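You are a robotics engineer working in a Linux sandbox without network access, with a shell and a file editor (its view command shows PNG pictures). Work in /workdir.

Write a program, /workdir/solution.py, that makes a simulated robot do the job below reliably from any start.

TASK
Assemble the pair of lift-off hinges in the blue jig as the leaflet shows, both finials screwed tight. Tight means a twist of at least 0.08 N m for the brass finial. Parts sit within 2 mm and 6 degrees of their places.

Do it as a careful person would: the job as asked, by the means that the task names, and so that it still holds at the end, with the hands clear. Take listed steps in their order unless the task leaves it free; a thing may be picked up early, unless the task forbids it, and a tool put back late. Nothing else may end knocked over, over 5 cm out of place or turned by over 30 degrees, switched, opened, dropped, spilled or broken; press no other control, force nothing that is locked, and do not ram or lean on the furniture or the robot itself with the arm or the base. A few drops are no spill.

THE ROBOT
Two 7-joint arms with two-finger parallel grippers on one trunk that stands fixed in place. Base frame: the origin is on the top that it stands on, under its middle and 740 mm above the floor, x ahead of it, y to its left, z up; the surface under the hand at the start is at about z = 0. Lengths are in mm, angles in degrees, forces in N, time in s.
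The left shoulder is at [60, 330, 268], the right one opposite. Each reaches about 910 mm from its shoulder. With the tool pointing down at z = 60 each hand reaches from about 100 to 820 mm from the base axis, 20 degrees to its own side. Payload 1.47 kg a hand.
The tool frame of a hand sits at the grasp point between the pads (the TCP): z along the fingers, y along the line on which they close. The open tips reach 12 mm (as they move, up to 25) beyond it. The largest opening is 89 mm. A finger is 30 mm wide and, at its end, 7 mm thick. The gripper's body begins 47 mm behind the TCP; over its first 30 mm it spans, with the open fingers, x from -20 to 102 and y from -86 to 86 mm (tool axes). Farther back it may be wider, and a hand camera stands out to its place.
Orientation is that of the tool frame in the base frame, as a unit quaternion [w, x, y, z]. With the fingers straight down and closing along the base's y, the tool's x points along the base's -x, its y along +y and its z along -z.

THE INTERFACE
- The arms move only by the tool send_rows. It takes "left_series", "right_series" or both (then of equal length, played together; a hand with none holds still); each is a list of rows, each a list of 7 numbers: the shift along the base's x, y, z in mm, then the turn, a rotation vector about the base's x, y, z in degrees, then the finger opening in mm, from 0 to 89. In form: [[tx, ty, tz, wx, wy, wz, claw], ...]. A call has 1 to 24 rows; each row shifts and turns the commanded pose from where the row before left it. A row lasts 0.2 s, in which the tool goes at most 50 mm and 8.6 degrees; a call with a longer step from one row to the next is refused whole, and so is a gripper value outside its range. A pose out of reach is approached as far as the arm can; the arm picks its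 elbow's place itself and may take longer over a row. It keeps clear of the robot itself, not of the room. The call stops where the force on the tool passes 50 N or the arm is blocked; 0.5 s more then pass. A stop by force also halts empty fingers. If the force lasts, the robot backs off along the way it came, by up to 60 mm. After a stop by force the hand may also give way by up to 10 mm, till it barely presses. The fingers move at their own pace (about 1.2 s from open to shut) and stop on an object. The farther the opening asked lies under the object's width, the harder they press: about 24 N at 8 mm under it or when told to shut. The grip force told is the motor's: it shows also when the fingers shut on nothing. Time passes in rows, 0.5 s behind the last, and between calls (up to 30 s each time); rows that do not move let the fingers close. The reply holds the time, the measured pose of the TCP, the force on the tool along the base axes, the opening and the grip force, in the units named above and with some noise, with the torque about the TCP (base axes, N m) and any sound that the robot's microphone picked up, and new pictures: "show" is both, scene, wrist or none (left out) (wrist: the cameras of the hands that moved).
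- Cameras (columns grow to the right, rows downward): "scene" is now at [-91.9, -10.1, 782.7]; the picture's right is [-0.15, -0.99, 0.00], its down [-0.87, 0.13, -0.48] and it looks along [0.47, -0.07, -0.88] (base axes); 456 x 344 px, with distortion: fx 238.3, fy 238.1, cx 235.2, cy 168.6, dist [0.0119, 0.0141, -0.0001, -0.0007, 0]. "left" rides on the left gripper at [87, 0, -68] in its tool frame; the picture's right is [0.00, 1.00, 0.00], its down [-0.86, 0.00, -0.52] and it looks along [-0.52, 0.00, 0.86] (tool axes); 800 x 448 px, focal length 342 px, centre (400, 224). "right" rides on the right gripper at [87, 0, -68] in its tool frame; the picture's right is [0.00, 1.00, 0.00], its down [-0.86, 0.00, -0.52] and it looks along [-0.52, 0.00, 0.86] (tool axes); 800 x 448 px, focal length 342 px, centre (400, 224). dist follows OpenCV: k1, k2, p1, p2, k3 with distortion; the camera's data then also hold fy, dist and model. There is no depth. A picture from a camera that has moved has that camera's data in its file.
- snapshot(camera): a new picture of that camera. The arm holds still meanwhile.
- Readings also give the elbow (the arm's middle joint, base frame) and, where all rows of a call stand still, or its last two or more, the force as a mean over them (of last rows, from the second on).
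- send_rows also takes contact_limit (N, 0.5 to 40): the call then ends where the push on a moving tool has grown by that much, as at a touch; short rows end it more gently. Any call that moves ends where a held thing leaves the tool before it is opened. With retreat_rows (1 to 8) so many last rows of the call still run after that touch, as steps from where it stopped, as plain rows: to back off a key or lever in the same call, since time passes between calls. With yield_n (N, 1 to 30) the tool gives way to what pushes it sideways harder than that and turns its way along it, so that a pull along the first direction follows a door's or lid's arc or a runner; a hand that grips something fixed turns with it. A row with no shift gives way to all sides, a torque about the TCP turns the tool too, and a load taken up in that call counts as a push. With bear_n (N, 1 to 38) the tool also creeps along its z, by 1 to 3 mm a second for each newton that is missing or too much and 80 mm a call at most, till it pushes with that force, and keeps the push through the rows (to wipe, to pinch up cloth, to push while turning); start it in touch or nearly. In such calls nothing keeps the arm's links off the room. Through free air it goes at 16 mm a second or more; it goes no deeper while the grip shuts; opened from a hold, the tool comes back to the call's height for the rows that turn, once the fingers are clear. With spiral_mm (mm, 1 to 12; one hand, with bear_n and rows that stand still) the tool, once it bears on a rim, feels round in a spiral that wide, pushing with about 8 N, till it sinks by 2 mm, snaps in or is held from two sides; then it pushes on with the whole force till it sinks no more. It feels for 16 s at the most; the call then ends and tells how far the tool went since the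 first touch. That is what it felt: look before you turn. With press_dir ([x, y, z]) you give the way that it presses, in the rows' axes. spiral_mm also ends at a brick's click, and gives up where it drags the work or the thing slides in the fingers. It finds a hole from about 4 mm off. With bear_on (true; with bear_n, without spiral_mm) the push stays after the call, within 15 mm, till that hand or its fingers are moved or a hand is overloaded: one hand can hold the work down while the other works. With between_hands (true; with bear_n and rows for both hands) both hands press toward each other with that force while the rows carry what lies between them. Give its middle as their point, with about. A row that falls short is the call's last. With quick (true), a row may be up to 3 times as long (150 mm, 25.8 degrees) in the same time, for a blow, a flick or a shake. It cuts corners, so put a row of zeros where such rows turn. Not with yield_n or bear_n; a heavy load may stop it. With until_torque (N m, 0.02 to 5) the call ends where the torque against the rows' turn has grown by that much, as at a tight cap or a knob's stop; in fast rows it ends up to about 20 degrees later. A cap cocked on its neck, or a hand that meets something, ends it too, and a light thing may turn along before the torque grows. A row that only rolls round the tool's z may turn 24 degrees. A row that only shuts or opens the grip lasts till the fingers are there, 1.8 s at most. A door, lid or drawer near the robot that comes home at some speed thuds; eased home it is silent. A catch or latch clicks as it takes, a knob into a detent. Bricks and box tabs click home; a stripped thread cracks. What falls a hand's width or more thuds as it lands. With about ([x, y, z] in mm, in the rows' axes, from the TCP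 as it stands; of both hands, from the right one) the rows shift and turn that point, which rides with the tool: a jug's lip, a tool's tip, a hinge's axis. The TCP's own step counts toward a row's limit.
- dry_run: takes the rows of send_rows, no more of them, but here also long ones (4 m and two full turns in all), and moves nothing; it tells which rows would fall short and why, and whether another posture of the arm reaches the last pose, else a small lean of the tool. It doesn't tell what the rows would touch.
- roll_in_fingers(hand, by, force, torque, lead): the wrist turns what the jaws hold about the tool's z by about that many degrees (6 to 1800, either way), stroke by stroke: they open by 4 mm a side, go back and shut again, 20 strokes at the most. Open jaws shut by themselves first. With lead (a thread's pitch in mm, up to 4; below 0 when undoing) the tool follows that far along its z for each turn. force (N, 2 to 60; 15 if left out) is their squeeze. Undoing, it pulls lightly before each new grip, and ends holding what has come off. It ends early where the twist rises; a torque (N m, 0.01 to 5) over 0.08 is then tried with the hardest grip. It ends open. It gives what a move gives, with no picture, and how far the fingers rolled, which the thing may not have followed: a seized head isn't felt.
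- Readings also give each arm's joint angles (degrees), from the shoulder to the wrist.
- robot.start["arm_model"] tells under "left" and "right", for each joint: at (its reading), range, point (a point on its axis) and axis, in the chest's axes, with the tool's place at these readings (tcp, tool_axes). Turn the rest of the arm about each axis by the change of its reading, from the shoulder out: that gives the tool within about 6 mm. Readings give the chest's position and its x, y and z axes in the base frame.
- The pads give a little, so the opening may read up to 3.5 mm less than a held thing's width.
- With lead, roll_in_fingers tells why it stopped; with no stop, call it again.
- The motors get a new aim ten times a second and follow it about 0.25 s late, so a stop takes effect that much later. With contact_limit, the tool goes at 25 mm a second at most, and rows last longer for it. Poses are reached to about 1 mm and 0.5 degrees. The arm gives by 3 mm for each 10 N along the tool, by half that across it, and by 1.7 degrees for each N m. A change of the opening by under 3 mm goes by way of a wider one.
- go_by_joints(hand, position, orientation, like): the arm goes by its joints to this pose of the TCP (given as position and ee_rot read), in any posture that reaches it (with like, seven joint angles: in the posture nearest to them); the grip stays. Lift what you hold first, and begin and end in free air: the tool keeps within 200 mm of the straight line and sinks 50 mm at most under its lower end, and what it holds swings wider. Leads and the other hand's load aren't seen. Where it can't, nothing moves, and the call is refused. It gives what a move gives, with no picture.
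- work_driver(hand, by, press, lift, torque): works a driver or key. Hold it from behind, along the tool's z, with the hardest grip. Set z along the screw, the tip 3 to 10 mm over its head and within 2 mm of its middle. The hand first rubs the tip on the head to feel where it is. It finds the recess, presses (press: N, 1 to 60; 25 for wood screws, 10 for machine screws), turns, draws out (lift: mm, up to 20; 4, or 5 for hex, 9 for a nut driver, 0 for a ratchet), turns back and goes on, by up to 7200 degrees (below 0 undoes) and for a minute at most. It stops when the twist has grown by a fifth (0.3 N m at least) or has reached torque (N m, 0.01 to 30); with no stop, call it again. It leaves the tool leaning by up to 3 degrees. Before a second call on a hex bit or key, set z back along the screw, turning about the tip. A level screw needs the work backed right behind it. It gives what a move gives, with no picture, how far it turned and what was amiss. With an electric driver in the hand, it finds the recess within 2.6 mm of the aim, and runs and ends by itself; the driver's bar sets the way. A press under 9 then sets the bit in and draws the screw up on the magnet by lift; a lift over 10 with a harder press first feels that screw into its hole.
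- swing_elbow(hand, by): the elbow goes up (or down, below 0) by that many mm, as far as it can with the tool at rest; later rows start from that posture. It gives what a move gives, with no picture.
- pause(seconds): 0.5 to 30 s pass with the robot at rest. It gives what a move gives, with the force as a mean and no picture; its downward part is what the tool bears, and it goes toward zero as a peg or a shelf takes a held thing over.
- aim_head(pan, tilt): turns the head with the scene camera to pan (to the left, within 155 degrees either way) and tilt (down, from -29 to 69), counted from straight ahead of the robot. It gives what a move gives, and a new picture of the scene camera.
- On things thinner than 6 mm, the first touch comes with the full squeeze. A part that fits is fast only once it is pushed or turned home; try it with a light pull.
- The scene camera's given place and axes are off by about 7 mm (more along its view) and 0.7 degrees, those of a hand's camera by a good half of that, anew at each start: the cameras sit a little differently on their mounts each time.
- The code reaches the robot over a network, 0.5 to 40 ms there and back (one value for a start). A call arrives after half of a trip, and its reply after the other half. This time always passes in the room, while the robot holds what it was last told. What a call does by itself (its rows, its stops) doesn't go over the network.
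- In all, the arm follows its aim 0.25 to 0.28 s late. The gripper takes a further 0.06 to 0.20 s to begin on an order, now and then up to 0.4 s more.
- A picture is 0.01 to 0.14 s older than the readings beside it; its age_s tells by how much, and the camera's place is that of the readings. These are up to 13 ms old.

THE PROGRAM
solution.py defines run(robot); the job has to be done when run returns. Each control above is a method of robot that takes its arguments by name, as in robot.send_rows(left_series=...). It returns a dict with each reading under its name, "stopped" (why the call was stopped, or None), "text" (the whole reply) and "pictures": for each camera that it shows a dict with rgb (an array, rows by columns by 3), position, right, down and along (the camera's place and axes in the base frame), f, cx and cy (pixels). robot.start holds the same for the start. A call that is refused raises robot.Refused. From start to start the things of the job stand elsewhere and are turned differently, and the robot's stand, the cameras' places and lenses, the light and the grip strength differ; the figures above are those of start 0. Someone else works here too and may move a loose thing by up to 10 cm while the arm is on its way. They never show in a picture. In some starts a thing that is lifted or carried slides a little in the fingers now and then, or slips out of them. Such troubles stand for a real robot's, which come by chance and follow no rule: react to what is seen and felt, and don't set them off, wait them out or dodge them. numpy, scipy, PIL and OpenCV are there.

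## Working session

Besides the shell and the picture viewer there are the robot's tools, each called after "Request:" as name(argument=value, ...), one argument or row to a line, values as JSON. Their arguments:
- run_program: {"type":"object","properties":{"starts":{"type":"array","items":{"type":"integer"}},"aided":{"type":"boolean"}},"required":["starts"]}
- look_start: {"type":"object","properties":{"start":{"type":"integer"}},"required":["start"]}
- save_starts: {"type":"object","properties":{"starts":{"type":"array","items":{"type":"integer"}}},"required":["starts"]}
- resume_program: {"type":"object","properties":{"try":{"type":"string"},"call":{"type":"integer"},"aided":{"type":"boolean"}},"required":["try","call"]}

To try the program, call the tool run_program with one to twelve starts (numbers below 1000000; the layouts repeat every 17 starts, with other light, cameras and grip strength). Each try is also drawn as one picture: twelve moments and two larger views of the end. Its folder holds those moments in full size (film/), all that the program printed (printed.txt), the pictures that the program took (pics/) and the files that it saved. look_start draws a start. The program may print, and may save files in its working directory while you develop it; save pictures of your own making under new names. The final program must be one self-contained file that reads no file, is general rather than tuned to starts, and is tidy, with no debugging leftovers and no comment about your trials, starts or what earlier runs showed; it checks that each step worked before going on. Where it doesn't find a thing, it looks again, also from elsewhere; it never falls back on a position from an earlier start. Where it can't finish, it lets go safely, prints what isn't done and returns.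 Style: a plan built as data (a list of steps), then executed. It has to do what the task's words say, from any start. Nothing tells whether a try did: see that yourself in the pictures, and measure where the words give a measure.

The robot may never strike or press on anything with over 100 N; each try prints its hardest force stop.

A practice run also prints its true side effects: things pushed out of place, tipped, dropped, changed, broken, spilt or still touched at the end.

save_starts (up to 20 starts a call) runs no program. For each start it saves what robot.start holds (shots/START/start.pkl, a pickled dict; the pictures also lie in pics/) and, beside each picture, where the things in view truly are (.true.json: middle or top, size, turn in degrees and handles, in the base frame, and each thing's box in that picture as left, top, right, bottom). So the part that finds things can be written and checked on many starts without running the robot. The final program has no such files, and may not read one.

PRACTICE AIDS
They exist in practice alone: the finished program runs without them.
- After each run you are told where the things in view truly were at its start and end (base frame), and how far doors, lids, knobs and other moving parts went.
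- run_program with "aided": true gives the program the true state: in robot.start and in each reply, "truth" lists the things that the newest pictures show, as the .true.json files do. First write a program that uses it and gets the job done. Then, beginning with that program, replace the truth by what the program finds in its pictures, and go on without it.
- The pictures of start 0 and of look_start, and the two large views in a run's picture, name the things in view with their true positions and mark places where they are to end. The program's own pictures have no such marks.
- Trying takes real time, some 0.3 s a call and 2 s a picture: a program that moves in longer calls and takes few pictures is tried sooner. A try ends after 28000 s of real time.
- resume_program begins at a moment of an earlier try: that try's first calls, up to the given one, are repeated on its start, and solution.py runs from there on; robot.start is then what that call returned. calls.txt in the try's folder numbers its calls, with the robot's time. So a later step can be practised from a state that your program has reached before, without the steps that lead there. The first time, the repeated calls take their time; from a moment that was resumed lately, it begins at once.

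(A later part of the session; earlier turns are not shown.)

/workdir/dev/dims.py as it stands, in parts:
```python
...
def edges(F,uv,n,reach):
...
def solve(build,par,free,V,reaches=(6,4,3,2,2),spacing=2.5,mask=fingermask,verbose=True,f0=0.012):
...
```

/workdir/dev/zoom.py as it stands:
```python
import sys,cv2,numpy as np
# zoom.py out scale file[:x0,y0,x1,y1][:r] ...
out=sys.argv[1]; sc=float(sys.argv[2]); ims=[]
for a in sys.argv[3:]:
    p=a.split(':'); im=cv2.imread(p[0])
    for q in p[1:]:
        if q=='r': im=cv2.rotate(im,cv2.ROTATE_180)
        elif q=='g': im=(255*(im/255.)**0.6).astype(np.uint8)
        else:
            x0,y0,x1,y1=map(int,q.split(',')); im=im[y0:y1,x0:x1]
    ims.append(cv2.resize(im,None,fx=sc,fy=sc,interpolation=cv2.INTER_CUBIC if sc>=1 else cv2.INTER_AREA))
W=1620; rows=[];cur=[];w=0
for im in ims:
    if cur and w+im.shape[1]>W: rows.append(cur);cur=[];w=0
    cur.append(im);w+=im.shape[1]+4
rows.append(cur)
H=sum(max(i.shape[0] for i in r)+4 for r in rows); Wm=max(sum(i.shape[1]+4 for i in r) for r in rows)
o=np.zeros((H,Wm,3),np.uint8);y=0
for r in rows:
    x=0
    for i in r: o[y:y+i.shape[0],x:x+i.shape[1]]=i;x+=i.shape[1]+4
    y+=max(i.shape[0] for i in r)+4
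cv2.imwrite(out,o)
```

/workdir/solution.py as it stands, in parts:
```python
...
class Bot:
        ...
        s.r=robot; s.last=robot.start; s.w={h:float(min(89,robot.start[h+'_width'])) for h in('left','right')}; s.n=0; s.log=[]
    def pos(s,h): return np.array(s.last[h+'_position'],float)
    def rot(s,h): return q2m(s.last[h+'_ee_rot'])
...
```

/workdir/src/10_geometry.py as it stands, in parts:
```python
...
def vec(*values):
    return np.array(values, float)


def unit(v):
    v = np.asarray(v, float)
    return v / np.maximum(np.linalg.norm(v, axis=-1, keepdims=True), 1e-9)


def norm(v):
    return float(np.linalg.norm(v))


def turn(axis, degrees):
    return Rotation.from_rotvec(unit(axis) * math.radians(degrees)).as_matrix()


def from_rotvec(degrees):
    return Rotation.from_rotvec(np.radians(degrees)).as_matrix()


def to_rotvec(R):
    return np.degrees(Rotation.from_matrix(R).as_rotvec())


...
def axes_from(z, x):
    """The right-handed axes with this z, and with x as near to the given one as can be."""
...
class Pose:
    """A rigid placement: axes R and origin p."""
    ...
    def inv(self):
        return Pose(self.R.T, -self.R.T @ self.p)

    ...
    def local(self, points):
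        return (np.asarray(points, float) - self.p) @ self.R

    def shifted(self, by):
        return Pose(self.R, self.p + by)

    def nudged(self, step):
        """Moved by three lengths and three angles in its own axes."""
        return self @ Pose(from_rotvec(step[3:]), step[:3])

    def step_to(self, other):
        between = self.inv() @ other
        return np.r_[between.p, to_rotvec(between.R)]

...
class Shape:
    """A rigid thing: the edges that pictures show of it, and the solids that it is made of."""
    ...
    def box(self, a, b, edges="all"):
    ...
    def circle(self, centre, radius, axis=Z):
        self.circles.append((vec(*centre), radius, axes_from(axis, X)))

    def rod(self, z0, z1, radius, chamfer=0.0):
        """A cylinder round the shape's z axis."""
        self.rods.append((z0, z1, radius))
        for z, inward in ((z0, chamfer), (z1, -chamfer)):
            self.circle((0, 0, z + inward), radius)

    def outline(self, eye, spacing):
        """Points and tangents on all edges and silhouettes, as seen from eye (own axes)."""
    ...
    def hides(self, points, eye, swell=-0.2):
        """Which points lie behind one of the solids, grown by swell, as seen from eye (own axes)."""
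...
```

View /tmp/a.png

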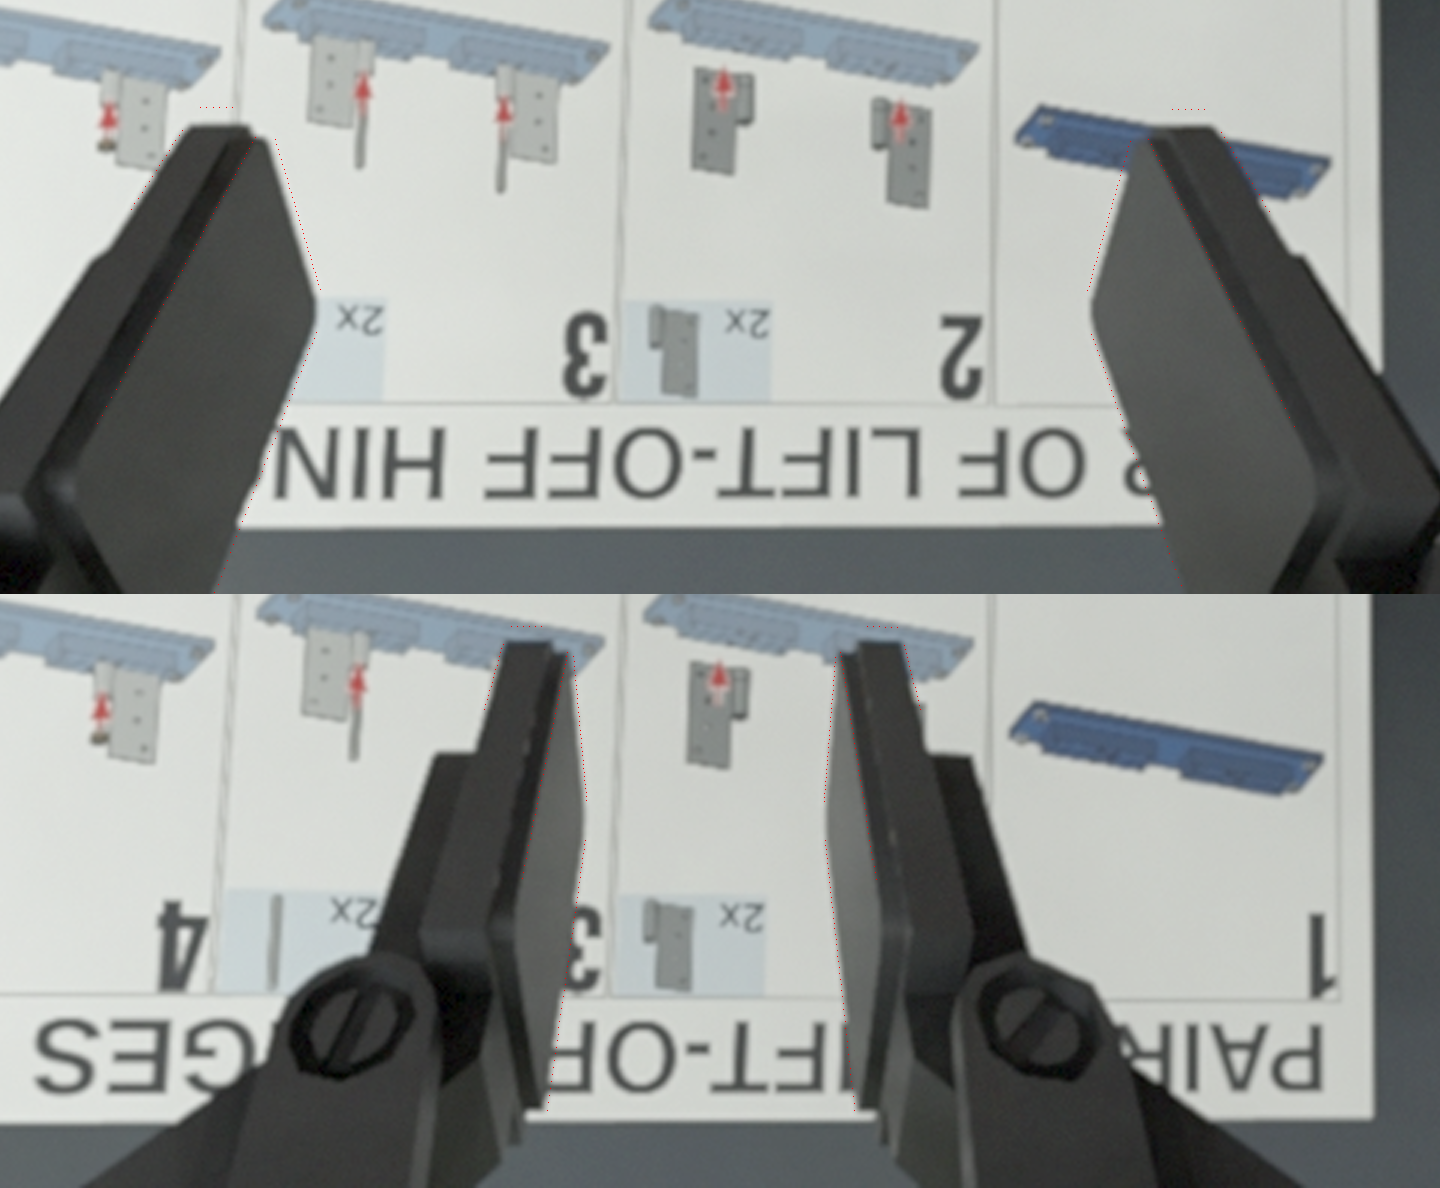

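```bash
cd /workdir && cat > src/20_shapes.py <<'EOF'


# ---------------------------------------------------------------- the things of the job (mm)
# The jig's axes: x across it, y along it to the left. A part's z is its axis as assembled,
# from its lower end; a leaf's x points from the knuckle to the plate.

JIG_TOP, BLOCK_TOP, STATION = 10.0, 24.0, 66.0
KNUCKLE, LEAF_HEIGHT, RING_HEIGHT, PIN_LENGTH = 47.0, 100.0, 6.0, 76.0


def slotted_blocks(shape, side, floor, top, walls, slots, pockets):
    for spans, gap in ((slots, 4.2), (pockets, 10.2)):
        for (y0, y1), half in itertools.product(spans, (1, -1)):
            shape.box((half * gap, side * y0, floor), (half * 17, side * y1, top), "top")
    for y0, y1 in walls:
        shape.box((-17, side * y0, floor), (17, side * y1, top), "top")


def jig_shape():
    shape = Shape()
    shape.box((-36, -149.9, 0.8), (36, 149.9, 9.3))
    for side in (1, -1):
        slotted_blocks(shape, side, 9, 28, [(18.3, 23.8), (118.2, 123.6)], [(25.5, 55.8), (76.2, 116.5)], [(57.5, 74.5)])
        for x in (-26, 26):
            shape.box((x - 6, side * 134, 9), (x + 6, side * 146, 16), None)
    return shape


def rack_shape(side):
    shape = Shape()
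    shape.box((-27.8, -87.7, 0.8), (27.8, 87.7, 7.6))
    slotted_blocks(shape, side, 7, 36.5, [(-77.4, -71.9), (-9.9, -4.4), (18.4, 23.9), (75.8, 81.4)],
                   [(-51.7, -11.5), (25.6, 55.8)], [(-70.1, -53.3), (57.4, 74.2)])
    return shape


def block_shape(side):
    shape = Shape()
    shape.box((-20.1, -70.1, 0.8), (20.1, 70.1, BLOCK_TOP))
    shape.circle((0, side * 45, BLOCK_TOP), 4)
    return shape


def leaf_shape(knuckle_from, width, hole_columns):
    shape = Shape()
    shape.rod(knuckle_from, knuckle_from + KNUCKLE, 8)
    for z in (knuckle_from, knuckle_from + KNUCKLE):
        shape.circle((0, 0, z), 4.2)
    shape.box((8.2, -1.5, 0), (width, 1.5, LEAF_HEIGHT))
    outer, inner = hole_columns
    for (x, z), y in itertools.product(((outer, 12), (inner, 37), (inner, 63), (outer, 88)), (1.5, -1.5)):
        shape.circle((x, y, z), 2, Y)
    return shape


def pin_shape():
    shape = Shape()
    shape.rod(0, PIN_LENGTH, 3.9, chamfer=0.7)
    return shape


def ring_shape():
    shape = Shape()
    shape.rod(0, RING_HEIGHT, 7.9)
    for z in (0, RING_HEIGHT):
        shape.circle((0, 0, z), 4.3)
    return shape


def finial_shape():
    shape = Shape()
    shape.rod(0, 6, 3)
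    shape.rod(6, 18, 8.3)
    shape.domes.append((18, 8))
    return shape


SHAPES = {"frame leaf": leaf_shape(0, 50, (38, 29)), "door leaf": leaf_shape(53, 40, (30, 22)),
          "pin": pin_shape(), "ring": ring_shape(), "finial": finial_shape()}


def tip_reach(opening):
    """How far the finger tips stand beyond the TCP: the fingers swing on 55 mm links."""
    return math.sqrt(55 ** 2 - ((min(opening, 89) - 18) / 2) ** 2) - 30


def hand_shape(opening):
    """Fingers, links, body, camera and wrist, in the tool's axes."""
    shape, tip, half = Shape(), tip_reach(opening), opening / 2
    for s in (1, -1):
        shape.box((-16, s * half, tip - 40), (16, s * (half + 7), tip), None)
        shape.box((-10, s * half, tip - 40), (10, s * (half + 13), tip - 14), None)
        shape.box((-17, s * (half + 2), tip - 54), (17, s * (half + 20), tip - 36), None)
        shape.box((-17, s * (half + 8), -75), (17, s * (half + 35), tip - 50), None)
    shape.box((-20, -50, -80), (20, 50, -47), None)
    shape.box((-40, -62, -150), (40, 62, -77), None)
    return shape
EOF
cat > src/30_vision.py <<'EOF'


# ---------------------------------------------------------------- pictures, and fitting shapes to them

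MOUNT = Pose(turn(Z, 90) @ turn(X, -31.14), (86.69, 0, -67.91))   # a hand camera's design place on the tool


class Calibration:
    """What a camera's given pose is off by: on its mount, and as a shift in the base frame."""

    def __init__(self):
        self.mount = np.zeros(6)
        self.shift = np.zeros(3)


class View:
    """One picture with its camera."""

    def __init__(self, picture, calibration, opening=None):
        self.rgb = np.asarray(picture["rgb"])
        axes = np.column_stack([picture["right"], picture["down"], picture["along"]])
        self.given = Pose(Rotation.from_matrix(axes).as_matrix(), picture["position"])
        self.focal = vec(picture["f"], picture.get("fy", picture["f"]))
        self.centre = vec(picture["cx"], picture["cy"]) - 0.5
        self.size = vec(*self.rgb.shape[1::-1])
        self.calibration = calibration
        self.opening = opening
        self._features = None

    @property
    def camera(self):
        return self.given.nudged(self.calibration.mount).shifted(self.calibration.shift)

    @property
    def tool(self):
        """Where the hand that bears the camera stood."""
        return (self.given @ MOUNT.inv()).shifted(self.calibration.shift)

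    @property
    def features(self):
        """Brightness and two colour differences, in which edges are sought."""
        if self._features is None:
            tone = (self.rgb.astype(np.float32) / 255 + 0.01) ** 0.6
            red, green, blue = tone[..., 0], tone[..., 1], tone[..., 2]
            self._features = np.dstack([cv2.GaussianBlur(tone.mean(axis=2), (0, 0), 0.6),
                                        cv2.GaussianBlur(red - blue, (0, 0), 1.0) * 0.6,
                                        cv2.GaussianBlur(green - (red + blue) / 2, (0, 0), 1.0) * 0.6])
        return self._features

    def project(self, points):
        q = self.camera.local(points)
        return q[..., :2] / np.maximum(q[..., 2:], 1.0) * self.focal + self.centre

    def rays(self, pixels):
        flat = (np.asarray(pixels, float) - self.centre) / self.focal
        return unit(np.concatenate([flat, np.ones(flat.shape[:-1] + (1,))], -1) @ self.camera.R.T)

    def on_level(self, pixels, z):
        """Where the rays through these pixels meet the height z."""
        rays, eye = self.rays(pixels), self.camera.p
        return eye + rays * ((z - eye[2]) / np.minimum(rays[..., 2:], -0.05))

    def sees(self, points, others=(), margin=6):
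        """Which points are in the picture, and hidden neither by the fingers nor by the other bodies."""
        camera, pixels = self.camera, self.project(points)
        seen = (camera.local(points)[:, 2] > 25) & np.all((pixels > margin) & (pixels < self.size - margin), axis=1)
        screens = [(body.shape, body.pose, -0.2) for body in others]
        if self.opening is not None:
            screens.append((hand_shape(self.opening), self.tool, -0.3))
        for shape, pose, swell in screens:
            if seen.any():
                seen[seen] = ~shape.hides(pose.local(points[seen]), pose.local(camera.p), swell)
        return seen

    def find_edges(self, pixels, normals, reach):
        """For each pixel, the offset along its normal to the likeliest edge, and that edge's contrast."""
        steps = np.arange(-reach - 1, reach + 1.01, 0.5)
        profile = 0
        for aside in (-1.5, 0, 1.5):
            start = pixels + aside * normals[:, ::-1] * (-1, 1)
            at = (start[:, None] + steps[None, :, None] * normals[:, None]).astype(np.float32)
            profile = profile + cv2.remap(self.features, at[..., 0], at[..., 1], cv2.INTER_CUBIC,
                                          borderMode=cv2.BORDER_REPLICATE) / 3
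        slope, steps = np.linalg.norm(profile[:, 2:] - profile[:, :-2], axis=2), steps[1:-1]
        inner = slope[:, 1:-1]
        peaks = (inner > slope[:, :-2]) & (inner >= slope[:, 2:])
        merit = peaks * np.sqrt(inner) * np.exp(-0.5 * (steps[1:-1] / (0.6 * reach)) ** 2)
        best, row = merit.argmax(axis=1) + 1, np.arange(len(pixels))
        before, peak, after = slope[row, best - 1], slope[row, best], slope[row, best + 1]
        found = merit.max(axis=1) > 0
        offset = steps[best] + 0.25 * (before - after) / np.minimum(before - 2 * peak + after, -1e-9)
        return offset * found, peak * found


class Body:
    """A shape at a place. slack: how far a fit may move it, as three lengths and three angles in its own axes."""

    def __init__(self, kind, shape, pose, slack=(20, 20, 20, 20, 20, 20)):
        self.kind, self.shape, self.pose, self.slack = kind, shape, pose, vec(*slack)
        self.support = 0.0       # the share of its visible outline that the last fit found edges for
        self.spread = None       # the covariance of its pose after that fit

    def placed(self, pose, slack=None):
        return Body(self.kind, self.shape, pose, self.slack if slack is None else slack)


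def match_edges(body, view, others, reach, spacing):
    """Outline points of the body, the picture edges near them, and how the two draw apart as a point moves."""
    camera = view.camera
    points, tangents = body.shape.outline(body.pose.local(camera.p), spacing)
    points, tangents = body.pose.at(points), tangents @ body.pose.R.T
    seen = view.sees(points, [body, *others])
    points, tangents = points[seen], tangents[seen]
    pixels = view.project(points)
    along = view.project(points + 0.1 * tangents) - pixels
    across_view = np.linalg.norm(along, axis=1) * camera.local(points)[:, 2] > 0.02 * view.focal[0]
    if across_view.sum() < 4:
        return None
    points, pixels, normals = points[across_view], pixels[across_view], unit(along[across_view])[:, ::-1] * (1, -1)
    offset, contrast = view.find_edges(pixels, normals, reach)
    q = camera.local(points)
    gain = np.c_[normals, -(normals * q[:, :2]).sum(axis=1) / q[:, 2]] * view.focal[0] / q[:, 2:]
    return points, gain @ camera.R.T, offset, contrast


def fit(bodies, views, reaches=(6, 4, 2, 2), others=(), calibrations=(), spacing=2.0):
    """Moves the bodies, and corrects the given calibrations, till outlines lie on the pictures' edges."""
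    size = 6 * len(bodies) + 9 * len(calibrations)
    slack = np.concatenate([body.slack for body in bodies] + [(3, 3, 3, 0.5, 0.5, 0.5, 1, 1, 1)] * len(calibrations))
    stiffness, starts, degree = 1 / slack ** 2, [body.pose for body in bodies], math.pi / 180
    for reach in reaches:
        rows, offsets, contrasts, owners = [np.zeros((0, size))], [[]], [[]], [[]]
        for view, (i, body) in itertools.product(views, enumerate(bodies)):
            match = match_edges(body, view, [b for b in (*bodies, *others) if b is not body], reach, spacing)
            if match is None:
                continue
            points, gain, offset, contrast = match
            row = np.zeros((len(points), size))
            row[:, 6 * i:6 * i + 6] = np.c_[gain @ body.pose.R, np.cross(points - body.pose.p, gain) @ body.pose.R * degree]
            if view.calibration in calibrations:
                at, camera = 6 * len(bodies) + 9 * calibrations.index(view.calibration), view.camera
                row[:, at:at + 9] = -np.c_[gain @ camera.R, np.cross(points - camera.p, gain) @ camera.R * degree, gain]
            for pile, item in ((rows, row), (offsets, offset), (contrasts, contrast), (owners, np.full(len(row), i))):
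                pile.append(item)
        rows, offset, contrast, owner = np.vstack(rows), *map(np.concatenate, (offsets, contrasts, owners))
        moved = np.concatenate([start.step_to(body.pose) for start, body in zip(starts, bodies)]
                               + [np.r_[c.mount, c.shift] for c in calibrations])
        trust, step = (contrast / (contrast + 0.024)) ** 2 * (contrast > 0.006), np.zeros(size)
        for softness in np.geomspace(0.6 * reach, 0.2 * reach, 8):
            weight = trust / (1 + ((offset - rows @ step) / softness) ** 2)
            normal = rows.T @ (rows * weight[:, None]) + np.diag(stiffness)
            step = np.linalg.solve(normal, rows.T @ (weight * offset) - stiffness * moved)
        for i, body in enumerate(bodies):
            body.pose = body.pose.nudged(step[6 * i:6 * i + 6])
        for i, calibration in enumerate(calibrations):
            at = 6 * len(bodies) + 9 * i
            calibration.mount = calibration.mount + step[at:at + 6]
            calibration.shift = calibration.shift + step[at + 6:at + 9]
    hit = np.clip(contrast / 0.02 - 0.25, 0, 1) * np.exp(-0.5 * ((offset - rows @ step) / 0.8) ** 2)
    spread = np.linalg.inv(normal)
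    for i, body in enumerate(bodies):
        body.support = hit[owner == i].sum() / max((owner == i).sum(), 12)
        body.spread = spread[6 * i:6 * i + 6, 6 * i:6 * i + 6]
EOF
cat > dev/arm0.py <<'EOF'

import pickle
DOWN = np.diag([-1.0, 1, -1])
LOG=[]
def orient(yaw,lean=0): return turn(Z,yaw)@turn(Y,lean)@DOWN
class Arm:
    def __init__(s,robot,name):
        s.robot,s.name,s.side=robot,name,1 if name=='left' else -1
        s.cal=Calibration(); s.bias=np.zeros(3); s.take(robot.start); s.aim=s.raw; s.claw=89.0
    def take(s,r):
        s.reply=r; q=r[s.name+'_ee_rot']; s.raw=Pose(Rotation.from_quat([*q[1:],q[0]]).as_matrix(),r[s.name+'_position'])
        s.opening=r[s.name+'_width']; s.force=vec(*r[s.name+'_wrist_force']); s.torque=vec(*r[s.name+'_ft_torque']); s.stopped=r['stopped']
    @property
    def off(s): return s.bias+s.cal.shift
    @property
    def pose(s): return s.raw.shifted(s.off)
    @property
    def goal(s): return s.aim.shifted(s.off)
    def rows(s,path,step=40,spin=8):
        rows=[]; a=s.goal
        for b in path:
            d=b.p-a.p; v=to_rotvec(b.R@a.R.T); n=max(1,math.ceil(norm(d)/step),math.ceil(norm(v)/spin))
            rows+=[[*map(float,d/n),*map(float,v/n),float(s.claw)]]*n; a=b
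        return rows
    def send(s,rows,tag='',**k):
        for i in range(0,len(rows),24):
            s.take(s.robot.send_rows(**{s.name+'_series':rows[i:i+24]},**k))
            for r in rows[i:i+24]: s.aim=Pose(from_rotvec(r[3:6])@s.aim.R,s.aim.p+r[:3])
            e=s.raw.p-s.aim.p; er=to_rotvec(s.raw.R@s.aim.R.T)
            if s.stopped or 'bear_n' in k: s.aim=s.raw
            if s.stopped: break
        extra={a:b for a,b in s.reply.items() if not a.startswith(('left_','right_','chest','head','time','text','pictures','truth','stopped','left joints','right joints'))}
        print(f"{s.name[0]} {tag} t{s.reply['time']} p{np.round(s.pose.p,1)} e{np.round(e,1)} er{np.round(er,1)} F{s.force} T{s.torque} w{s.opening} g{s.reply[s.name+'_finger_force']}",s.stopped or '',extra or '')
    def go(s,*path,step=40,spin=8,tag='',**k): s.send(s.rows(path,step,spin),tag,**k)
    def by(s,d,**k): s.go(s.goal.shifted(vec(*d)),**k)
    def grip(s,w,n=1): s.claw=w; s.send([[0]*6+[float(w)]]*n,'grip')
    def look(s,name=''):
        r=s.robot.snapshot(camera=s.name); v=View(r['pictures'][s.name],s.cal,s.opening)
        s.bias=(v.given@MOUNT.inv()).p-s.raw.p
        LOG.append(dict(name=name,cam=s.name,pic=r['pictures'][s.name],opening=s.opening,mount=s.cal.mount,shift=s.cal.shift,truth=r.get('truth'),pose=(s.pose.p,s.pose.R,s.opening)))
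        return v
    def view(s,target,dist,yaw,lean,up=0.2,via=()):
        R=orient(yaw*s.side,lean); d=unit(R@MOUNT.R@vec(0,-up,1))
        s.go(*via,Pose(R,vec(*target)-d*dist-R@MOUNT.p),tag='view'); return s.look('view')
def savelog(): pickle.dump(LOG,open('log.pkl','wb'))
def fixtures(jig):
    B={'jig':Body('jig',jig_shape(),jig,(10,10,0.01,0.01,0.01,3))}
    for s in(1,-1):
        B['rack',s]=Body('rack',rack_shape(s),jig@Pose(None,(20,s*279.85,0)),(10,10,.01,.01,.01,3))
        B['block',s]=Body('block',block_shape(s),jig@Pose(None,(-85,s*240,0)),(10,10,.01,.01,.01,3))
    return B
def calibrate(L,R,J):
    V=[]
    for a in (L,R):
        t=vec(J[0]-20,J[1]+a.side*170,15)
        V+=[a.view(t,260,20,15),a.view(t,280,90,20),a.view(t,240,180,15),a.view(t,280,250,20)]
        a.go(Pose(orient(a.side*180),(330,a.side*330,280)),Pose(orient(a.side*90),(330,a.side*330,280)))
    B=fixtures(Pose(None,(J[0],J[1],0)))
    fit(list(B.values()),V,(10,6,4,2,2),calibrations=[L.cal,R.cal],spacing=3)
    for k,b in B.items(): print(k,b.pose.p.round(2),to_rotvec(b.pose.R).round(2),round(b.support,2))
    for a in(L,R): print(a.name,'mount',a.cal.mount.round(2).tolist(),'shift',a.cal.shift.round(2).tolist(),'bias',a.bias.round(2).tolist())
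    return B,V
def truth(a,names=None):
    r=a.robot.snapshot(camera='scene')
    for t in r.get('truth',[]):
        if names is None or any(n in t['name'] for n in names): print('   T',t['name'],t['centre'],t['yaw'],t['tilt'],t['foot_top_z'])
EOF
cat > dev/e5.py <<'EOF'
def run(robot):
    np.set_printoptions(suppress=True)
    L,R=Arm(robot,'left'),Arm(robot,'right')
    L.go(Pose(orient(20),(350,330,330))); R.go(Pose(orient(-20),(350,-400,330)))
    B,V=calibrate(L,R,(330,-70))
    J=B['jig'].pose
    a=R; s=a.side; O=orient(90*s)
    leaf=B['rack',s].pose.at((0,s*-61.85,8))
    g=leaf+vec(0,s*29,100-28+25)
    a.claw=24
    a.go(Pose(O,g+vec(0,0,60))); a.look('pre')
    a.go(Pose(O,g),step=10,contact_limit=5); a.look('at')
    a.grip(0); a.look('held')
    a.by((0,0,45),step=5); a.by((0,0,10)); a.look('lifted')
    t=J.at((0,s*66,10))+(g-leaf)
    a.go(Pose(O,t+vec(0,0,45))); a.go(Pose(O,t+vec(0,0,22)),step=5); a.look('over')
    for i in range(7): a.by((0,0,-4),step=2,contact_limit=6,tag='down')
    a.look('in')
    a.grip(24); a.by((0,0,50)); a.look('done')
    # pin
    pin=B['block',s].pose.at((0,s*-45,8)); g=pin+vec(0,0,76-20+25)
    a.claw=30
    a.go(Pose(O,g+vec(0,0,80))); a.look('pre')
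    a.go(Pose(O,g),step=10,contact_limit=5); a.grip(0); a.look('held')
    a.by((0,0,30),step=5); a.by((0,0,90)); 
    t=J.at((0,s*66,57))+(g-pin)
    a.go(Pose(O,t+vec(0,0,60))); a.go(Pose(O,t+vec(0,0,4)),step=10); a.look('over')
    for i in range(14):
        a.by((0,0,-4),step=2,contact_limit=6,tag='down')
        if a.stopped: break
    a.look('in')
    a.grip(24); a.by((0,0,50)); a.look('done')
    savelog()
EOF
cat > dev/mk.sh <<'EOF'
cd /workdir; cat src/10_geometry.py src/20_shapes.py src/30_vision.py dev/arm0.py dev/$1.py > solution.py
EOF
sh dev/mk.sh e5
```

```text
(no output)
```

Request:
run_program(
  starts=[0],
)

```text
start 0: the program ran to its end; ended at 82 s after 68 calls; force stops 0; side effects: none; picture: runs/008_start0/film.png
truly, at the start (base frame, mm): frame leaf middle [350.0, 169.0, 58.0], turned 90.0 degrees; steel pivot pin middle [245.0, 125.0, 46.0], turned -90.0 degrees; door leaf middle [271.0, 269.0, 7.0], turned 69.0 degrees; frame leaf middle [350.0, -309.0, 58.0], turned -90.0 degrees; steel pivot pin middle [245.0, -265.0, 46.0], turned -90.0 degrees; door leaf middle [373.0, -471.0, 5.0], turned -67.0 degrees; brass finial middle [408.0, 295.0, 13.0], turned -129.0 degrees; brass finial middle [446.0, -269.0, 13.0], turned 63.0 degrees; leaflet middle [590.0, -154.0, 133.0], turned -95.0 degrees
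truly, at the end (base frame, mm): frame leaf middle [350.0, 169.0, 58.0], turned 90.0 degrees; steel pivot pin middle [245.0, 125.0, 46.0], turned -90.0 degrees; brass bearing ring middle [237.0, 155.0, 27.0], turned -97.0 degrees; door leaf middle [271.0, 269.0, 7.0], turned 69.0 degrees; frame leaf middle [330.0, -157.0, 60.0], turned -89.0 degrees; steel pivot pin middle [329.0, -136.0, 60.0], turned -90.0 degrees; brass bearing ring middle [247.0, -303.0, 27.0], turned -104.0 degrees; door leaf middle [373.0, -471.0, 5.0], turned -67.0 degrees; brass finial middle [408.0, 295.0, 13.0], turned -129.0 degrees; brass finial middle [446.0, -269.0, 13.0], turned 63.0 degrees; leaflet middle [590.0, -154.0, 133.0], turned -95.0 degrees; grooved roller middle [310.0, 460.0, 9.0], turned -90.0 degrees; black bridge plate middle [400.0, 520.0, 21.0], turned -90.0 degrees; grooved roller middle [242.0, 495.0, 9.0], turned -90.0 degrees; grooved roller middle [310.0, 530.0, 9.0], turned -90.0 degrees; grooved roller middle [242.0, 565.0, 9.0], turned -90.0 degrees
45.8 -267.2   89.4] e[ 0.3 -1.4  0.4] er[-0.1 -0.1 -0. ] F[-0.4  0.2  0.6] T[-0.01  0.    0.01] w29.9 g0.1  
r grip t63.4 p[ 245.8 -267.2   89.3] e[ 0.3 -1.4  0.3] er[-0.1 -0.1 -0. ] F[ 0.5 -0.2  0.7] T[ 0.    0.03 -0.02] w8.0 g23.8  
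r  t65.2 p[ 245.7 -266.7  119.9] e[ 0.2 -0.9  0.9] er[-0.1 -0.2 -0. ] F[ 0.3 -0.5  0.4] T[-0.01  0.03 -0.03] w8.0 g24.1  
r  t66.3 p[ 243.9 -267.2  212. ] e[-1.6 -1.4  3. ] er[-0.2 -0.2  0.2] F[-0.9 -0.3 -0.4] T[0.01 0.01 0.01] w8.0 g23.7  
r  t67.6 p[ 329.3 -138.8  196.5] e[-0.8 -1.8 -1.5] er[-0.2 -0.3 -0. ] F[-0.2 -0.2 -1. ] T[-0.01 -0.02  0.  ] w8.0 g24.4  
r  t69.3 p[ 329.6 -137.6  142.1] e[-0.5 -0.6  0.1] er[-0.1 -0.2 -0. ] F[-0.6  0.1 -1. ] T[-0.02  0.01  0.  ] w8.0 g24.0  
r down t70.3 p[ 329.3 -139.   138.3] e[-0.6 -1.8  0.2] er[-0.1 -0.2 -0. ] F[ 0.2 -0.2 -0.9] T[ 0.01  0.02 -0.04] w8.0 g24.5  
r down t71.2 p[ 328.8 -138.2  134.6] e[-1.1 -1.   0.5] er[-0.1 -0.4 -0. ] F[ 0.1 -0.7  0.5] T[-0.05  0.01  0.03] w8.0 g24.0  
r down t72.1 p[ 329.6 -138.5  130.5] e[-0.3 -1.3  0.4] er[-0.1 -0.4 -0. ] F[-1.3  0.8 -0.7] T[-0.02  0.    0.  ] w8.0 g23.6  
r down t73.0 p[ 329.4 -138.6  126.2] e[-0.5 -1.4  0.1] er[-0.1 -0.2 -0. ] F[-0.5 -0.2 -1.1] T[-0.02 -0.04  0.02] w8.0 g24.1  
r down t74.0 p[ 329.2 -138.6  122.1] e[-0.7 -1.4 -0. ] er[-0.1 -0.4 -0. ] F[-0.2  0.3  0.5] T[ 0.   -0.03  0.03] w8.0 g24.2  
r down t74.9 p[ 330.3 -138.   118.3] e[ 0.4 -0.8  0.2] er[ 0.  -0.3 -0. ] F[ 0.4 -0.3 -1.4] T[ 0.01 -0.01  0.01] w8.0 g24.1  
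r down t75.8 p[ 330.3 -138.4  114.1] e[ 0.4 -1.2 -0. ] er[-0.2 -0.3 -0. ] F[ 0.1 -0.7  0.7] T[-0.03 -0.03  0.  ] w8.0 g24.2  
r down t76.7 p[ 330.  -137.3  109.9] e[ 0.1 -0.1 -0.2] er[-0.2 -0.3 -0. ] F[ 0.  -0.3 -0.3] T[0.   0.01 0.  ] w8.0 g23.6  
r down t77.7 p[ 329.5 -137.2  106.3] e[-0.4 -0.   0.2] er[-0.2 -0.3 -0. ] F[-0.2  0.3 -0.2] T[ 0.   -0.03 -0.03] w8.0 g23.6  
r down t78.6 p[ 329.7 -138.   103.1] e[-0.2 -0.8  1. ] er[-0.1 -0.4 -0. ] F[0.2 1.1 1.2] T[ 0.04 -0.05  0.  ] w8.0 g23.9  
r down t79.7 p[ 329.5 -138.   103.1] e[-0.4 -0.8  5. ] er[-0.2 -0.3 -0. ] F[ 0.1 -0.2  0. ] T[-0.05  0.01  0.  ] w8.0 g23.8 stopped in row 2 (right hand): the force on the tool changed by as much as was asked; the commanded pose now lies on the row's line, as far along as the tool got 
r grip t80.8 p[ 329.8 -138.   103.1] e[ 0.   0.  -0.1] er[0. 0. 0.] F[ 0.3 -0.3  0.4] T[0.01 0.   0.03] w23.5 g0.1  
r  t81.8 p[ 330.3 -138.2  153.9] e[ 0.5 -0.2  0.7] er[ 0.1 -0.1  0. ] F[ 0.8  0.  -0.8] T[-0.05  0.01  0.01] w23.5 g0.0
```

```bash
cd /workdir; sed -n 13,48p runs/008_start0/printed.txt | cut -c1-210;  P=runs/008_start0/pics; F=($(ls $P/*.png | tail -n +12)); python3 dev/zoom.py /tmp/a.png 1 $(for i in 1 2 4 5 6 8 9 10; do echo ${F[$i]}:200,100,600,448:g; done)
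```

```text
jig [329.91 -70.96  -0.  ] [-0.    0.    0.09] 0.88
('rack', 1) [349.58 208.88  -0.  ] [-0. -0. -0.] 0.76
('block', 1) [244.8  169.14  -0.  ] [-0.    0.    0.04] 0.91
('rack', -1) [ 350.31 -350.51    0.  ] [-0.   -0.    0.06] 0.72
('block', -1) [ 245.59 -310.78    0.  ] [0.   0.   0.07] 0.83
left mount [-2.09, -1.75, 5.4, -0.5, 0.13, 0.29] shift [-0.53, -0.27, 1.94] bias [0.13, 0.08, 0.31]
right mount [1.94, -0.17, 0.0, -0.22, 0.01, -0.22] shift [0.52, 0.31, -0.3] bias [0.29, -0.47, -0.54]
r  t37.6 p[ 351.2 -319.2  165. ] e[ 1.  -1.5 -0. ] er[-0.2  0.1  0.1] F[ 1.3  0.5 -0.5] T[-0.01 -0.02  0.01] w23.9 g0.0  
r  t40.6 p[ 351.4 -317.5  104.8] e[ 1.2  0.2 -0.2] er[-0.1 -0.1  0.2] F[ 0.1 -0.1  0.1] T[0.   0.03 0.01] w23.9 g0.1  
r grip t42.0 p[ 351.5 -317.5  104.6] e[ 0.8  0.3 -0.3] er[-0.2  0.1  0.1] F[-2.  -0.1 -0.8] T[ 0.01  0.08 -0.05] w2.7 g21.3  
r  t44.3 p[ 352.8 -318.1  149.9] e[ 2.1 -0.4  0.2] er[-0.2 -0.1  0.2] F[-0.4 -0.3 -2. ] T[ 0.   -0.02  0.04] w2.7 g21.4  
r  t45.0 p[ 352.8 -318.2  159.9] e[ 2.1 -0.5  0.2] er[-0.2 -0.2  0.2] F[ 1.  -0.1 -1.7] T[ 0.   -0.01 -0.01] w2.7 g20.8  
r  t46.4 p[ 331.7 -167.   150. ] e[ 1.7 -1.1 -2. ] er[-0.2 -0.1  0.2] F[ 0.1 -0.1 -1.4] T[0.04 0.   0.  ] w2.7 g21.6  
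r  t47.9 p[ 330.5 -166.7  127.8] e[ 0.5 -0.8 -1.2] er[-0.2  0.   0.2] F[-0.5 -0.4 -1.3] T[0. 0. 0.] w2.7 g21.5  
r down t48.8 p[ 332.1 -166.9  124.6] e[ 2.  -0.9 -0.7] er[-0.2 -0.1  0.2] F[-0.4 -0.2 -2.6] T[-0.02  0.01 -0.01] w2.7 g21.6  
r down t49.8 p[ 332.  -166.3  121.8] e[ 1.9 -0.3  0.5] er[-0.2  0.   0.2] F[-0.3  0.8  1.2] T[ 0.05  0.1  -0.02] w2.7 g21.0  
r down t50.7 p[ 331.  -166.2  117. ] e[ 0.9 -0.2 -0.3] er[0.2 0.  0.1] F[ 0.8  2.9 -1. ] T[ 0.17  0.06 -0.01] w2.7 g20.9  
r down t51.6 p[ 331.1 -166.2  113.4] e[ 1.  -0.2  0.1] er[ 0.  -0.2  0.2] F[ 0.3  1.  -0.8] T[ 0.09  0.02 -0.04] w2.7 g21.4  
r down t52.5 p[ 331.3 -166.   109.3] e[1.2 0.  0. ] er[-0.2  0.   0.2] F[-1.1  0.6 -1. ] T[ 0.03  0.1  -0.02] w2.7 g21.5  
r down t53.8 p[ 331.9 -165.9  106.7] e[1.8 0.1 1.4] er[-0.1  0.4 -0. ] F[-1.9  0.1 -0.9] T[-0.04  0.08 -0.06] w2.7 g21.9 stopped in row 2 (right hand): the force on the tool changed by as much as was asked; the
r down t54.9 p[ 331.8 -165.9  106.7] e[-0.1  0.   4. ] er[0. 0. 0.] F[-1.1  0.9  0.5] T[ 0.    0.06 -0.05] w2.7 g20.8 stopped in row 2 (right hand): the force on the tool changed by as much as was asked; the co
r grip t56.1 p[ 331.7 -165.9  106.5] e[-0.1  0.  -0.1] er[-0.2 -0.5  0. ] F[-0.3  0.4  0.2] T[-0.01 -0.01  0.03] w23.9 g0.0  
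r  t57.0 p[ 331.  -167.   156.8] e[-0.8 -1.1  0.2] er[-0.  -0.6  0. ] F[0.  0.3 0. ] T[-0.03  0.02  0.01] w23.9 g0.0  
r  t58.3 p[ 245.8 -265.3  170.8] e[0.2 0.5 1.8] er[ 0.1 -0.4 -0. ] F[0.6 0.  0.6] T[-0.02  0.04 -0.01] w29.9 g0.1  
r  t62.1 p[ 245.8 -267.2   89.4] e[ 0.3 -1.4  0.4] er[-0.1 -0.1 -0. ] F[-0.4  0.2  0.6] T[-0.01  0.    0.01] w29.9 g0.1  
r grip t63.4 p[ 245.8 -267.2   89.3] e[ 0.3 -1.4  0.3] er[-0.1 -0.1 -0. ] F[ 0.5 -0.2  0.7] T[ 0.    0.03 -0.02] w8.0 g23.8  
r  t65.2 p[ 245.7 -266.7  119.9] e[ 0.2 -0.9  0.9] er[-0.1 -0.2 -0. ] F[ 0.3 -0.5  0.4] T[-0.01  0.03 -0.03] w8.0 g24.1  
r  t66.3 p[ 243.9 -267.2  212. ] e[-1.6 -1.4  3. ] er[-0.2 -0.2  0.2] F[-0.9 -0.3 -0.4] T[0.01 0.01 0.01] w8.0 g23.7  
r  t67.6 p[ 329.3 -138.8  196.5] e[-0.8 -1.8 -1.5] er[-0.2 -0.3 -0. ] F[-0.2 -0.2 -1. ] T[-0.01 -0.02  0.  ] w8.0 g24.4  
r  t69.3 p[ 329.6 -137.6  142.1] e[-0.5 -0.6  0.1] er[-0.1 -0.2 -0. ] F[-0.6  0.1 -1. ] T[-0.02  0.01  0.  ] w8.0 g24.0  
r down t70.3 p[ 329.3 -139.   138.3] e[-0.6 -1.8  0.2] er[-0.1 -0.2 -0. ] F[ 0.2 -0.2 -0.9] T[ 0.01  0.02 -0.04] w8.0 g24.5  
r down t71.2 p[ 328.8 -138.2  134.6] e[-1.1 -1.   0.5] er[-0.1 -0.4 -0. ] F[ 0.1 -0.7  0.5] T[-0.05  0.01  0.03] w8.0 g24.0  
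r down t72.1 p[ 329.6 -138.5  130.5] e[-0.3 -1.3  0.4] er[-0.1 -0.4 -0. ] F[-1.3  0.8 -0.7] T[-0.02  0.    0.  ] w8.0 g23.6  
r down t73.0 p[ 329.4 -138.6  126.2] e[-0.5 -1.4  0.1] er[-0.1 -0.2 -0. ] F[-0.5 -0.2 -1.1] T[-0.02 -0.04  0.02] w8.0 g24.1  
r down t74.0 p[ 329.2 -138.6  122.1] e[-0.7 -1.4 -0. ] er[-0.1 -0.4 -0. ] F[-0.2  0.3  0.5] T[ 0.   -0.03  0.03] w8.0 g24.2  
r down t74.9 p[ 330.3 -138.   118.3] e[ 0.4 -0.8  0.2] er[ 0.  -0.3 -0. ] F[ 0.4 -0.3 -1.4] T[ 0.01 -0.01  0.01] w8.0 g24.1  
```

View /tmp/a.png

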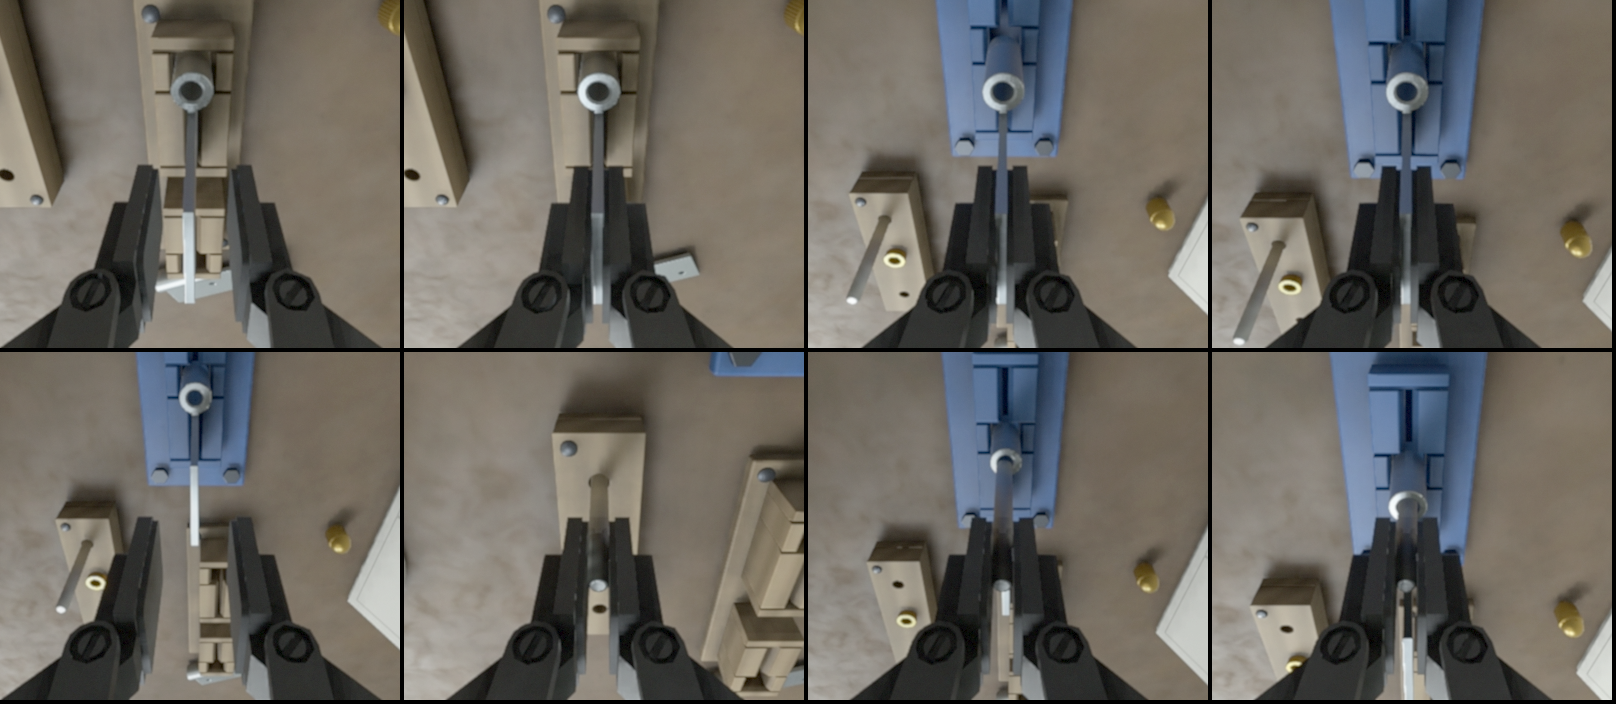

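```bash
cd /workdir && tail -3 runs/008_start0/calls.txt; cat > dev/e6.py <<'EOF'
def setup(robot):
    np.set_printoptions(suppress=True)
    L,R=Arm(robot,'left'),Arm(robot,'right')
    L.cal.mount=vec(-2.09, -1.75, 5.4, -0.5, 0.13, 0.29); L.cal.shift=vec(-0.53, -0.27, 1.94); L.bias=vec(0.13, 0.08, 0.31)
    R.cal.mount=vec(1.58,-0.29,0.40,-0.22,0.07,-0.14); R.cal.shift=vec(0.2,0.3,0.4); R.bias=vec(0.29, -0.47, -0.54)
    B=fixtures(Pose(None,(330,-70.95,0)))
    L.claw=L.opening; R.claw=R.opening
    return L,R,B
def run(robot):
    L,R,B=setup(robot); J=B['jig'].pose
    a=R; s=-1; O=orient(90*s)
    a.claw=30
    ring=Body('ring',SHAPES['ring'],Pose(None,(247,-303.8,24)),(5,5,.01,.01,.01,.01))
    g=ring.pose.p+vec(0,0,25+0.8)
    a.go(Pose(O,g+vec(0,0,110))); a.go(Pose(O,g+vec(0,0,40))); v=a.look('pre'); fit([ring],[v]); print(ring.pose.p,ring.support)
    g=ring.pose.p+vec(0,0,25+0.8)
    a.go(Pose(O,g),step=10,contact_limit=5); a.grip(0); a.look('held')
    a.by((0,0,120))
    t=J.at((0,s*66,98))+(g-ring.pose.p)
    a.go(Pose(O,t+vec(0,0,30))); a.go(Pose(O,t+vec(0,0,16)),step=10); a.look('over')
    for i in range(16):
        a.by((0,0,-4),step=2,contact_limit=6,tag='down')
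        if a.stopped: break
    a.look('in')
    a.grip(24); a.by((0,0,80)); a.look('done')
    # door leaf
    D=Body('door',SHAPES['door leaf'],Pose(axes_from(vec(-.92,-.39,0),vec(.39,-.92,-.17)),(412,-446,8)).nudged(vec(-6.75,-1.08,-4.28,0.07,-0.21,1.17)))
    a.claw=44
    a.go(Pose(O,(350,-400,200)))
    v1=a.view(D.pose.at((20,0,50)),170,90,20); v2=a.view(D.pose.at((20,0,50)),170,160,20)
    fit([D],[v1,v2]); print(D.pose.p,D.pose.R,D.support)
    zl=D.pose.R[:,2]*[1,1,0]
    G=axes_from(-Z,-zl)    # camera away from the knuckle end
    print('G',G)
    c=D.pose.at((24.1,0,25)); g=vec(c[0],c[1],tip_reach(32)+0.3)
    a.go(Pose(G,g+vec(0,0,50))); a.look('pre'); a.go(Pose(G,g+vec(0,0,6)),step=10)
    a.go(Pose(G,g-vec(0,0,4)),step=1,contact_limit=4,tag='touch')
    a.by((0,0,1.2)); a.grip(0); a.look('held'); a.by((0,0,30),step=10); a.by((0,0,200)); a.look('lifted')
    savelog()
EOF
sh dev/mk.sh e6
```

```text
66 80.8 s send_rows
67 81.8 s send_rows
68 81.8 s snapshot
```

Request:
resume_program(
  try="runs/008_start0",
  call=67,
)

```text
start 0: the program ran to its end; ended at 127 s after 44 calls; force stops 0; side effects: lift door is still touched; picture: runs/009_start0/film.png
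truly, at the start (base frame, mm): frame leaf middle [350.0, 169.0, 58.0], turned 90.0 degrees; steel pivot pin middle [245.0, 125.0, 46.0], turned -90.0 degrees; door leaf middle [271.0, 269.0, 7.0], turned 69.0 degrees; frame leaf middle [350.0, -309.0, 58.0], turned -90.0 degrees; steel pivot pin middle [245.0, -265.0, 46.0], turned -90.0 degrees; door leaf middle [373.0, -471.0, 5.0], turned -67.0 degrees; brass finial middle [408.0, 295.0, 13.0], turned -129.0 degrees; brass finial middle [446.0, -269.0, 13.0], turned 63.0 degrees; leaflet middle [590.0, -154.0, 133.0], turned -95.0 degrees
truly, at the end (base frame, mm): frame leaf middle [350.0, 169.0, 58.0], turned 90.0 degrees; steel pivot pin middle [245.0, 125.0, 46.0], turned -90.0 degrees; door leaf middle [271.0, 269.0, 7.0], turned 69.0 degrees; frame leaf middle [330.0, -157.0, 60.0], turned -89.0 degrees; door leaf middle [372.0, -471.0, 236.0], turned -67.0 degrees; brass finial middle [408.0, 295.0, 13.0], turned -129.0 degrees; brass finial middle [446.0, -269.0, 13.0], turned 63.0 degrees; grooved roller middle [310.0, 460.0, 9.0], turned -90.0 degrees; black bridge plate middle [400.0, 520.0, 21.0], turned -90.0 degrees; grooved roller middle [242.0, 495.0, 9.0], turned -90.0 degrees; grooved roller middle [310.0, 530.0, 9.0], turned -90.0 degrees; grooved roller middle [242.0, 565.0, 9.0], turned -90.0 degrees; grooved roller middle [310.0, 600.0, 9.0], turned -90.0 degrees; leaflet middle [590.0, -154.0, 133.0], turned -95.0 degrees; guide pillar middle [185.0, -770.0, 54.0], turned -90.0 degrees
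0.02 -0.01] w15.7 g24.0  
r down t104.6 p[ 329.4 -136.3   87.1] e[-0.3  0.4 -0.5] er[-0.2  0.2  0.2] F[-0.1  0.6  0. ] T[ 0.02 -0.02 -0.02] w15.7 g24.3  
r down t105.5 p[ 329.5 -136.3   82.9] e[-0.2  0.4 -0.7] er[-0.2  0.2  0.2] F[0.7 0.3 0. ] T[ 0.01 -0.01  0.04] w15.7 g24.2  
r down t106.6 p[ 330.2 -135.7   82.2] e[0.5 1.  2.6] er[-0.2  0.2  0.2] F[0.  0.4 0.2] T[ 0.01 -0.02  0.02] w15.7 g23.6 stopped in row 2 (right hand): the force on the tool changed by as much as was asked; the commanded pose now lies on the row's line, as far along as the tool got 
r grip t107.8 p[ 329.3 -136.1   82.3] e[-1.1  0.   0.1] er[0. 0. 0.] F[ 0.1 -0.9 -0.3] T[-0.02  0.01  0.02] w23.7 g0.0  
r  t108.7 p[ 329.8 -136.9  161.7] e[-0.6 -0.8 -0.5] er[ 0.  -0.2  0. ] F[ 0.6 -0.7  0.1] T[ 0.03 -0.02 -0.02] w23.7 g0.0  
r  t111.4 p[ 349.9 -398.9  197.8] e[-0.1  1.1 -2.2] er[-0.1  0.1  0.2] F[ 0.8  0.  -0.2] T[0.03 0.   0.06] w43.8 g0.0  
r view t114.0 p[ 373.8 -533.9   82. ] e[-1.   0.4  0.3] er[ 0.   0.  -0.1] F[-0.6  0.8 -0.5] T[ 0.    0.02 -0.01] w43.8 g0.1  
r view t116.3 p[ 319.1 -496.    80.6] e[-0.5 -0.3 -1.1] er[0.1 0.2 0. ] F[-0.1  0.  -0.6] T[0.01 0.   0.04] w43.8 g0.0  
[ 413.65260294 -437.9175324     6.77102385] [[ 0.37628971  0.06926176 -0.92390955]
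 [-0.91581531 -0.12321692 -0.38223017]
 [-0.14031522  0.9899598   0.01706573]] 0.8004847890670135
G [[ 0.92404412  0.38228584 -0.        ]
 [ 0.38228584 -0.92404412 -0.        ]
 [-0.          0.         -1.        ]]
r  t117.7 p[ 398.3 -469.8   73.9] e[-1.3 -0.3 -1. ] er[-0. -0.  0.] F[ 0.  -1.  -0.6] T[ 0.02 -0.01 -0.02] w43.8 g0.0  
r  t119.3 p[ 398.2 -470.4   30.6] e[-1.5 -0.9 -0.2] er[-0.1 -0.   0. ] F[0.8 0.3 0.1] T[ 0.03  0.   -0.03] w43.8 g0.0  
r touch t121.5 p[ 399.2 -470.4   24.2] e[-0.5 -0.9  3.4] er[ 0.  -0.1  0. ] F[-0.6 -0.7 -0.1] T[ 0.02  0.   -0.04] w43.8 g0.1 stopped in row 8 (right hand): the force on the tool changed by as much as was asked; the commanded pose now lies on the row's line, as far along as the tool got 
r  t122.2 p[ 399.  -470.2   25. ] e[-0.2  0.2 -0.4] er[-0.1  0.1  0.1] F[ 0.4 -0.9 -0.7] T[ 0.   -0.01 -0.01] w43.8 g0.0  
r grip t123.5 p[ 399.1 -470.2   25.3] e[-0.1  0.2 -0.1] er[-0.1  0.1  0.1] F[-0.5  1.1  2.1] T[0.04 0.   0.  ] w31.0 g24.2  
r  t124.9 p[ 399.6 -469.2   55.1] e[ 0.7  0.6 -0.1] er[-0.1 -0.   0.1] F[ 0.2  0.3 -1.2] T[ 0.01 -0.03  0.01] w31.0 g24.4  
r  t126.7 p[ 397.5 -469.6  255. ] e[-1.4  0.2 -0.2] er[-0.1 -0.   0.1] F[ 0.2  0.6 -1.8] T[ 0.   -0.05 -0.01] w31.0 g24.1
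```

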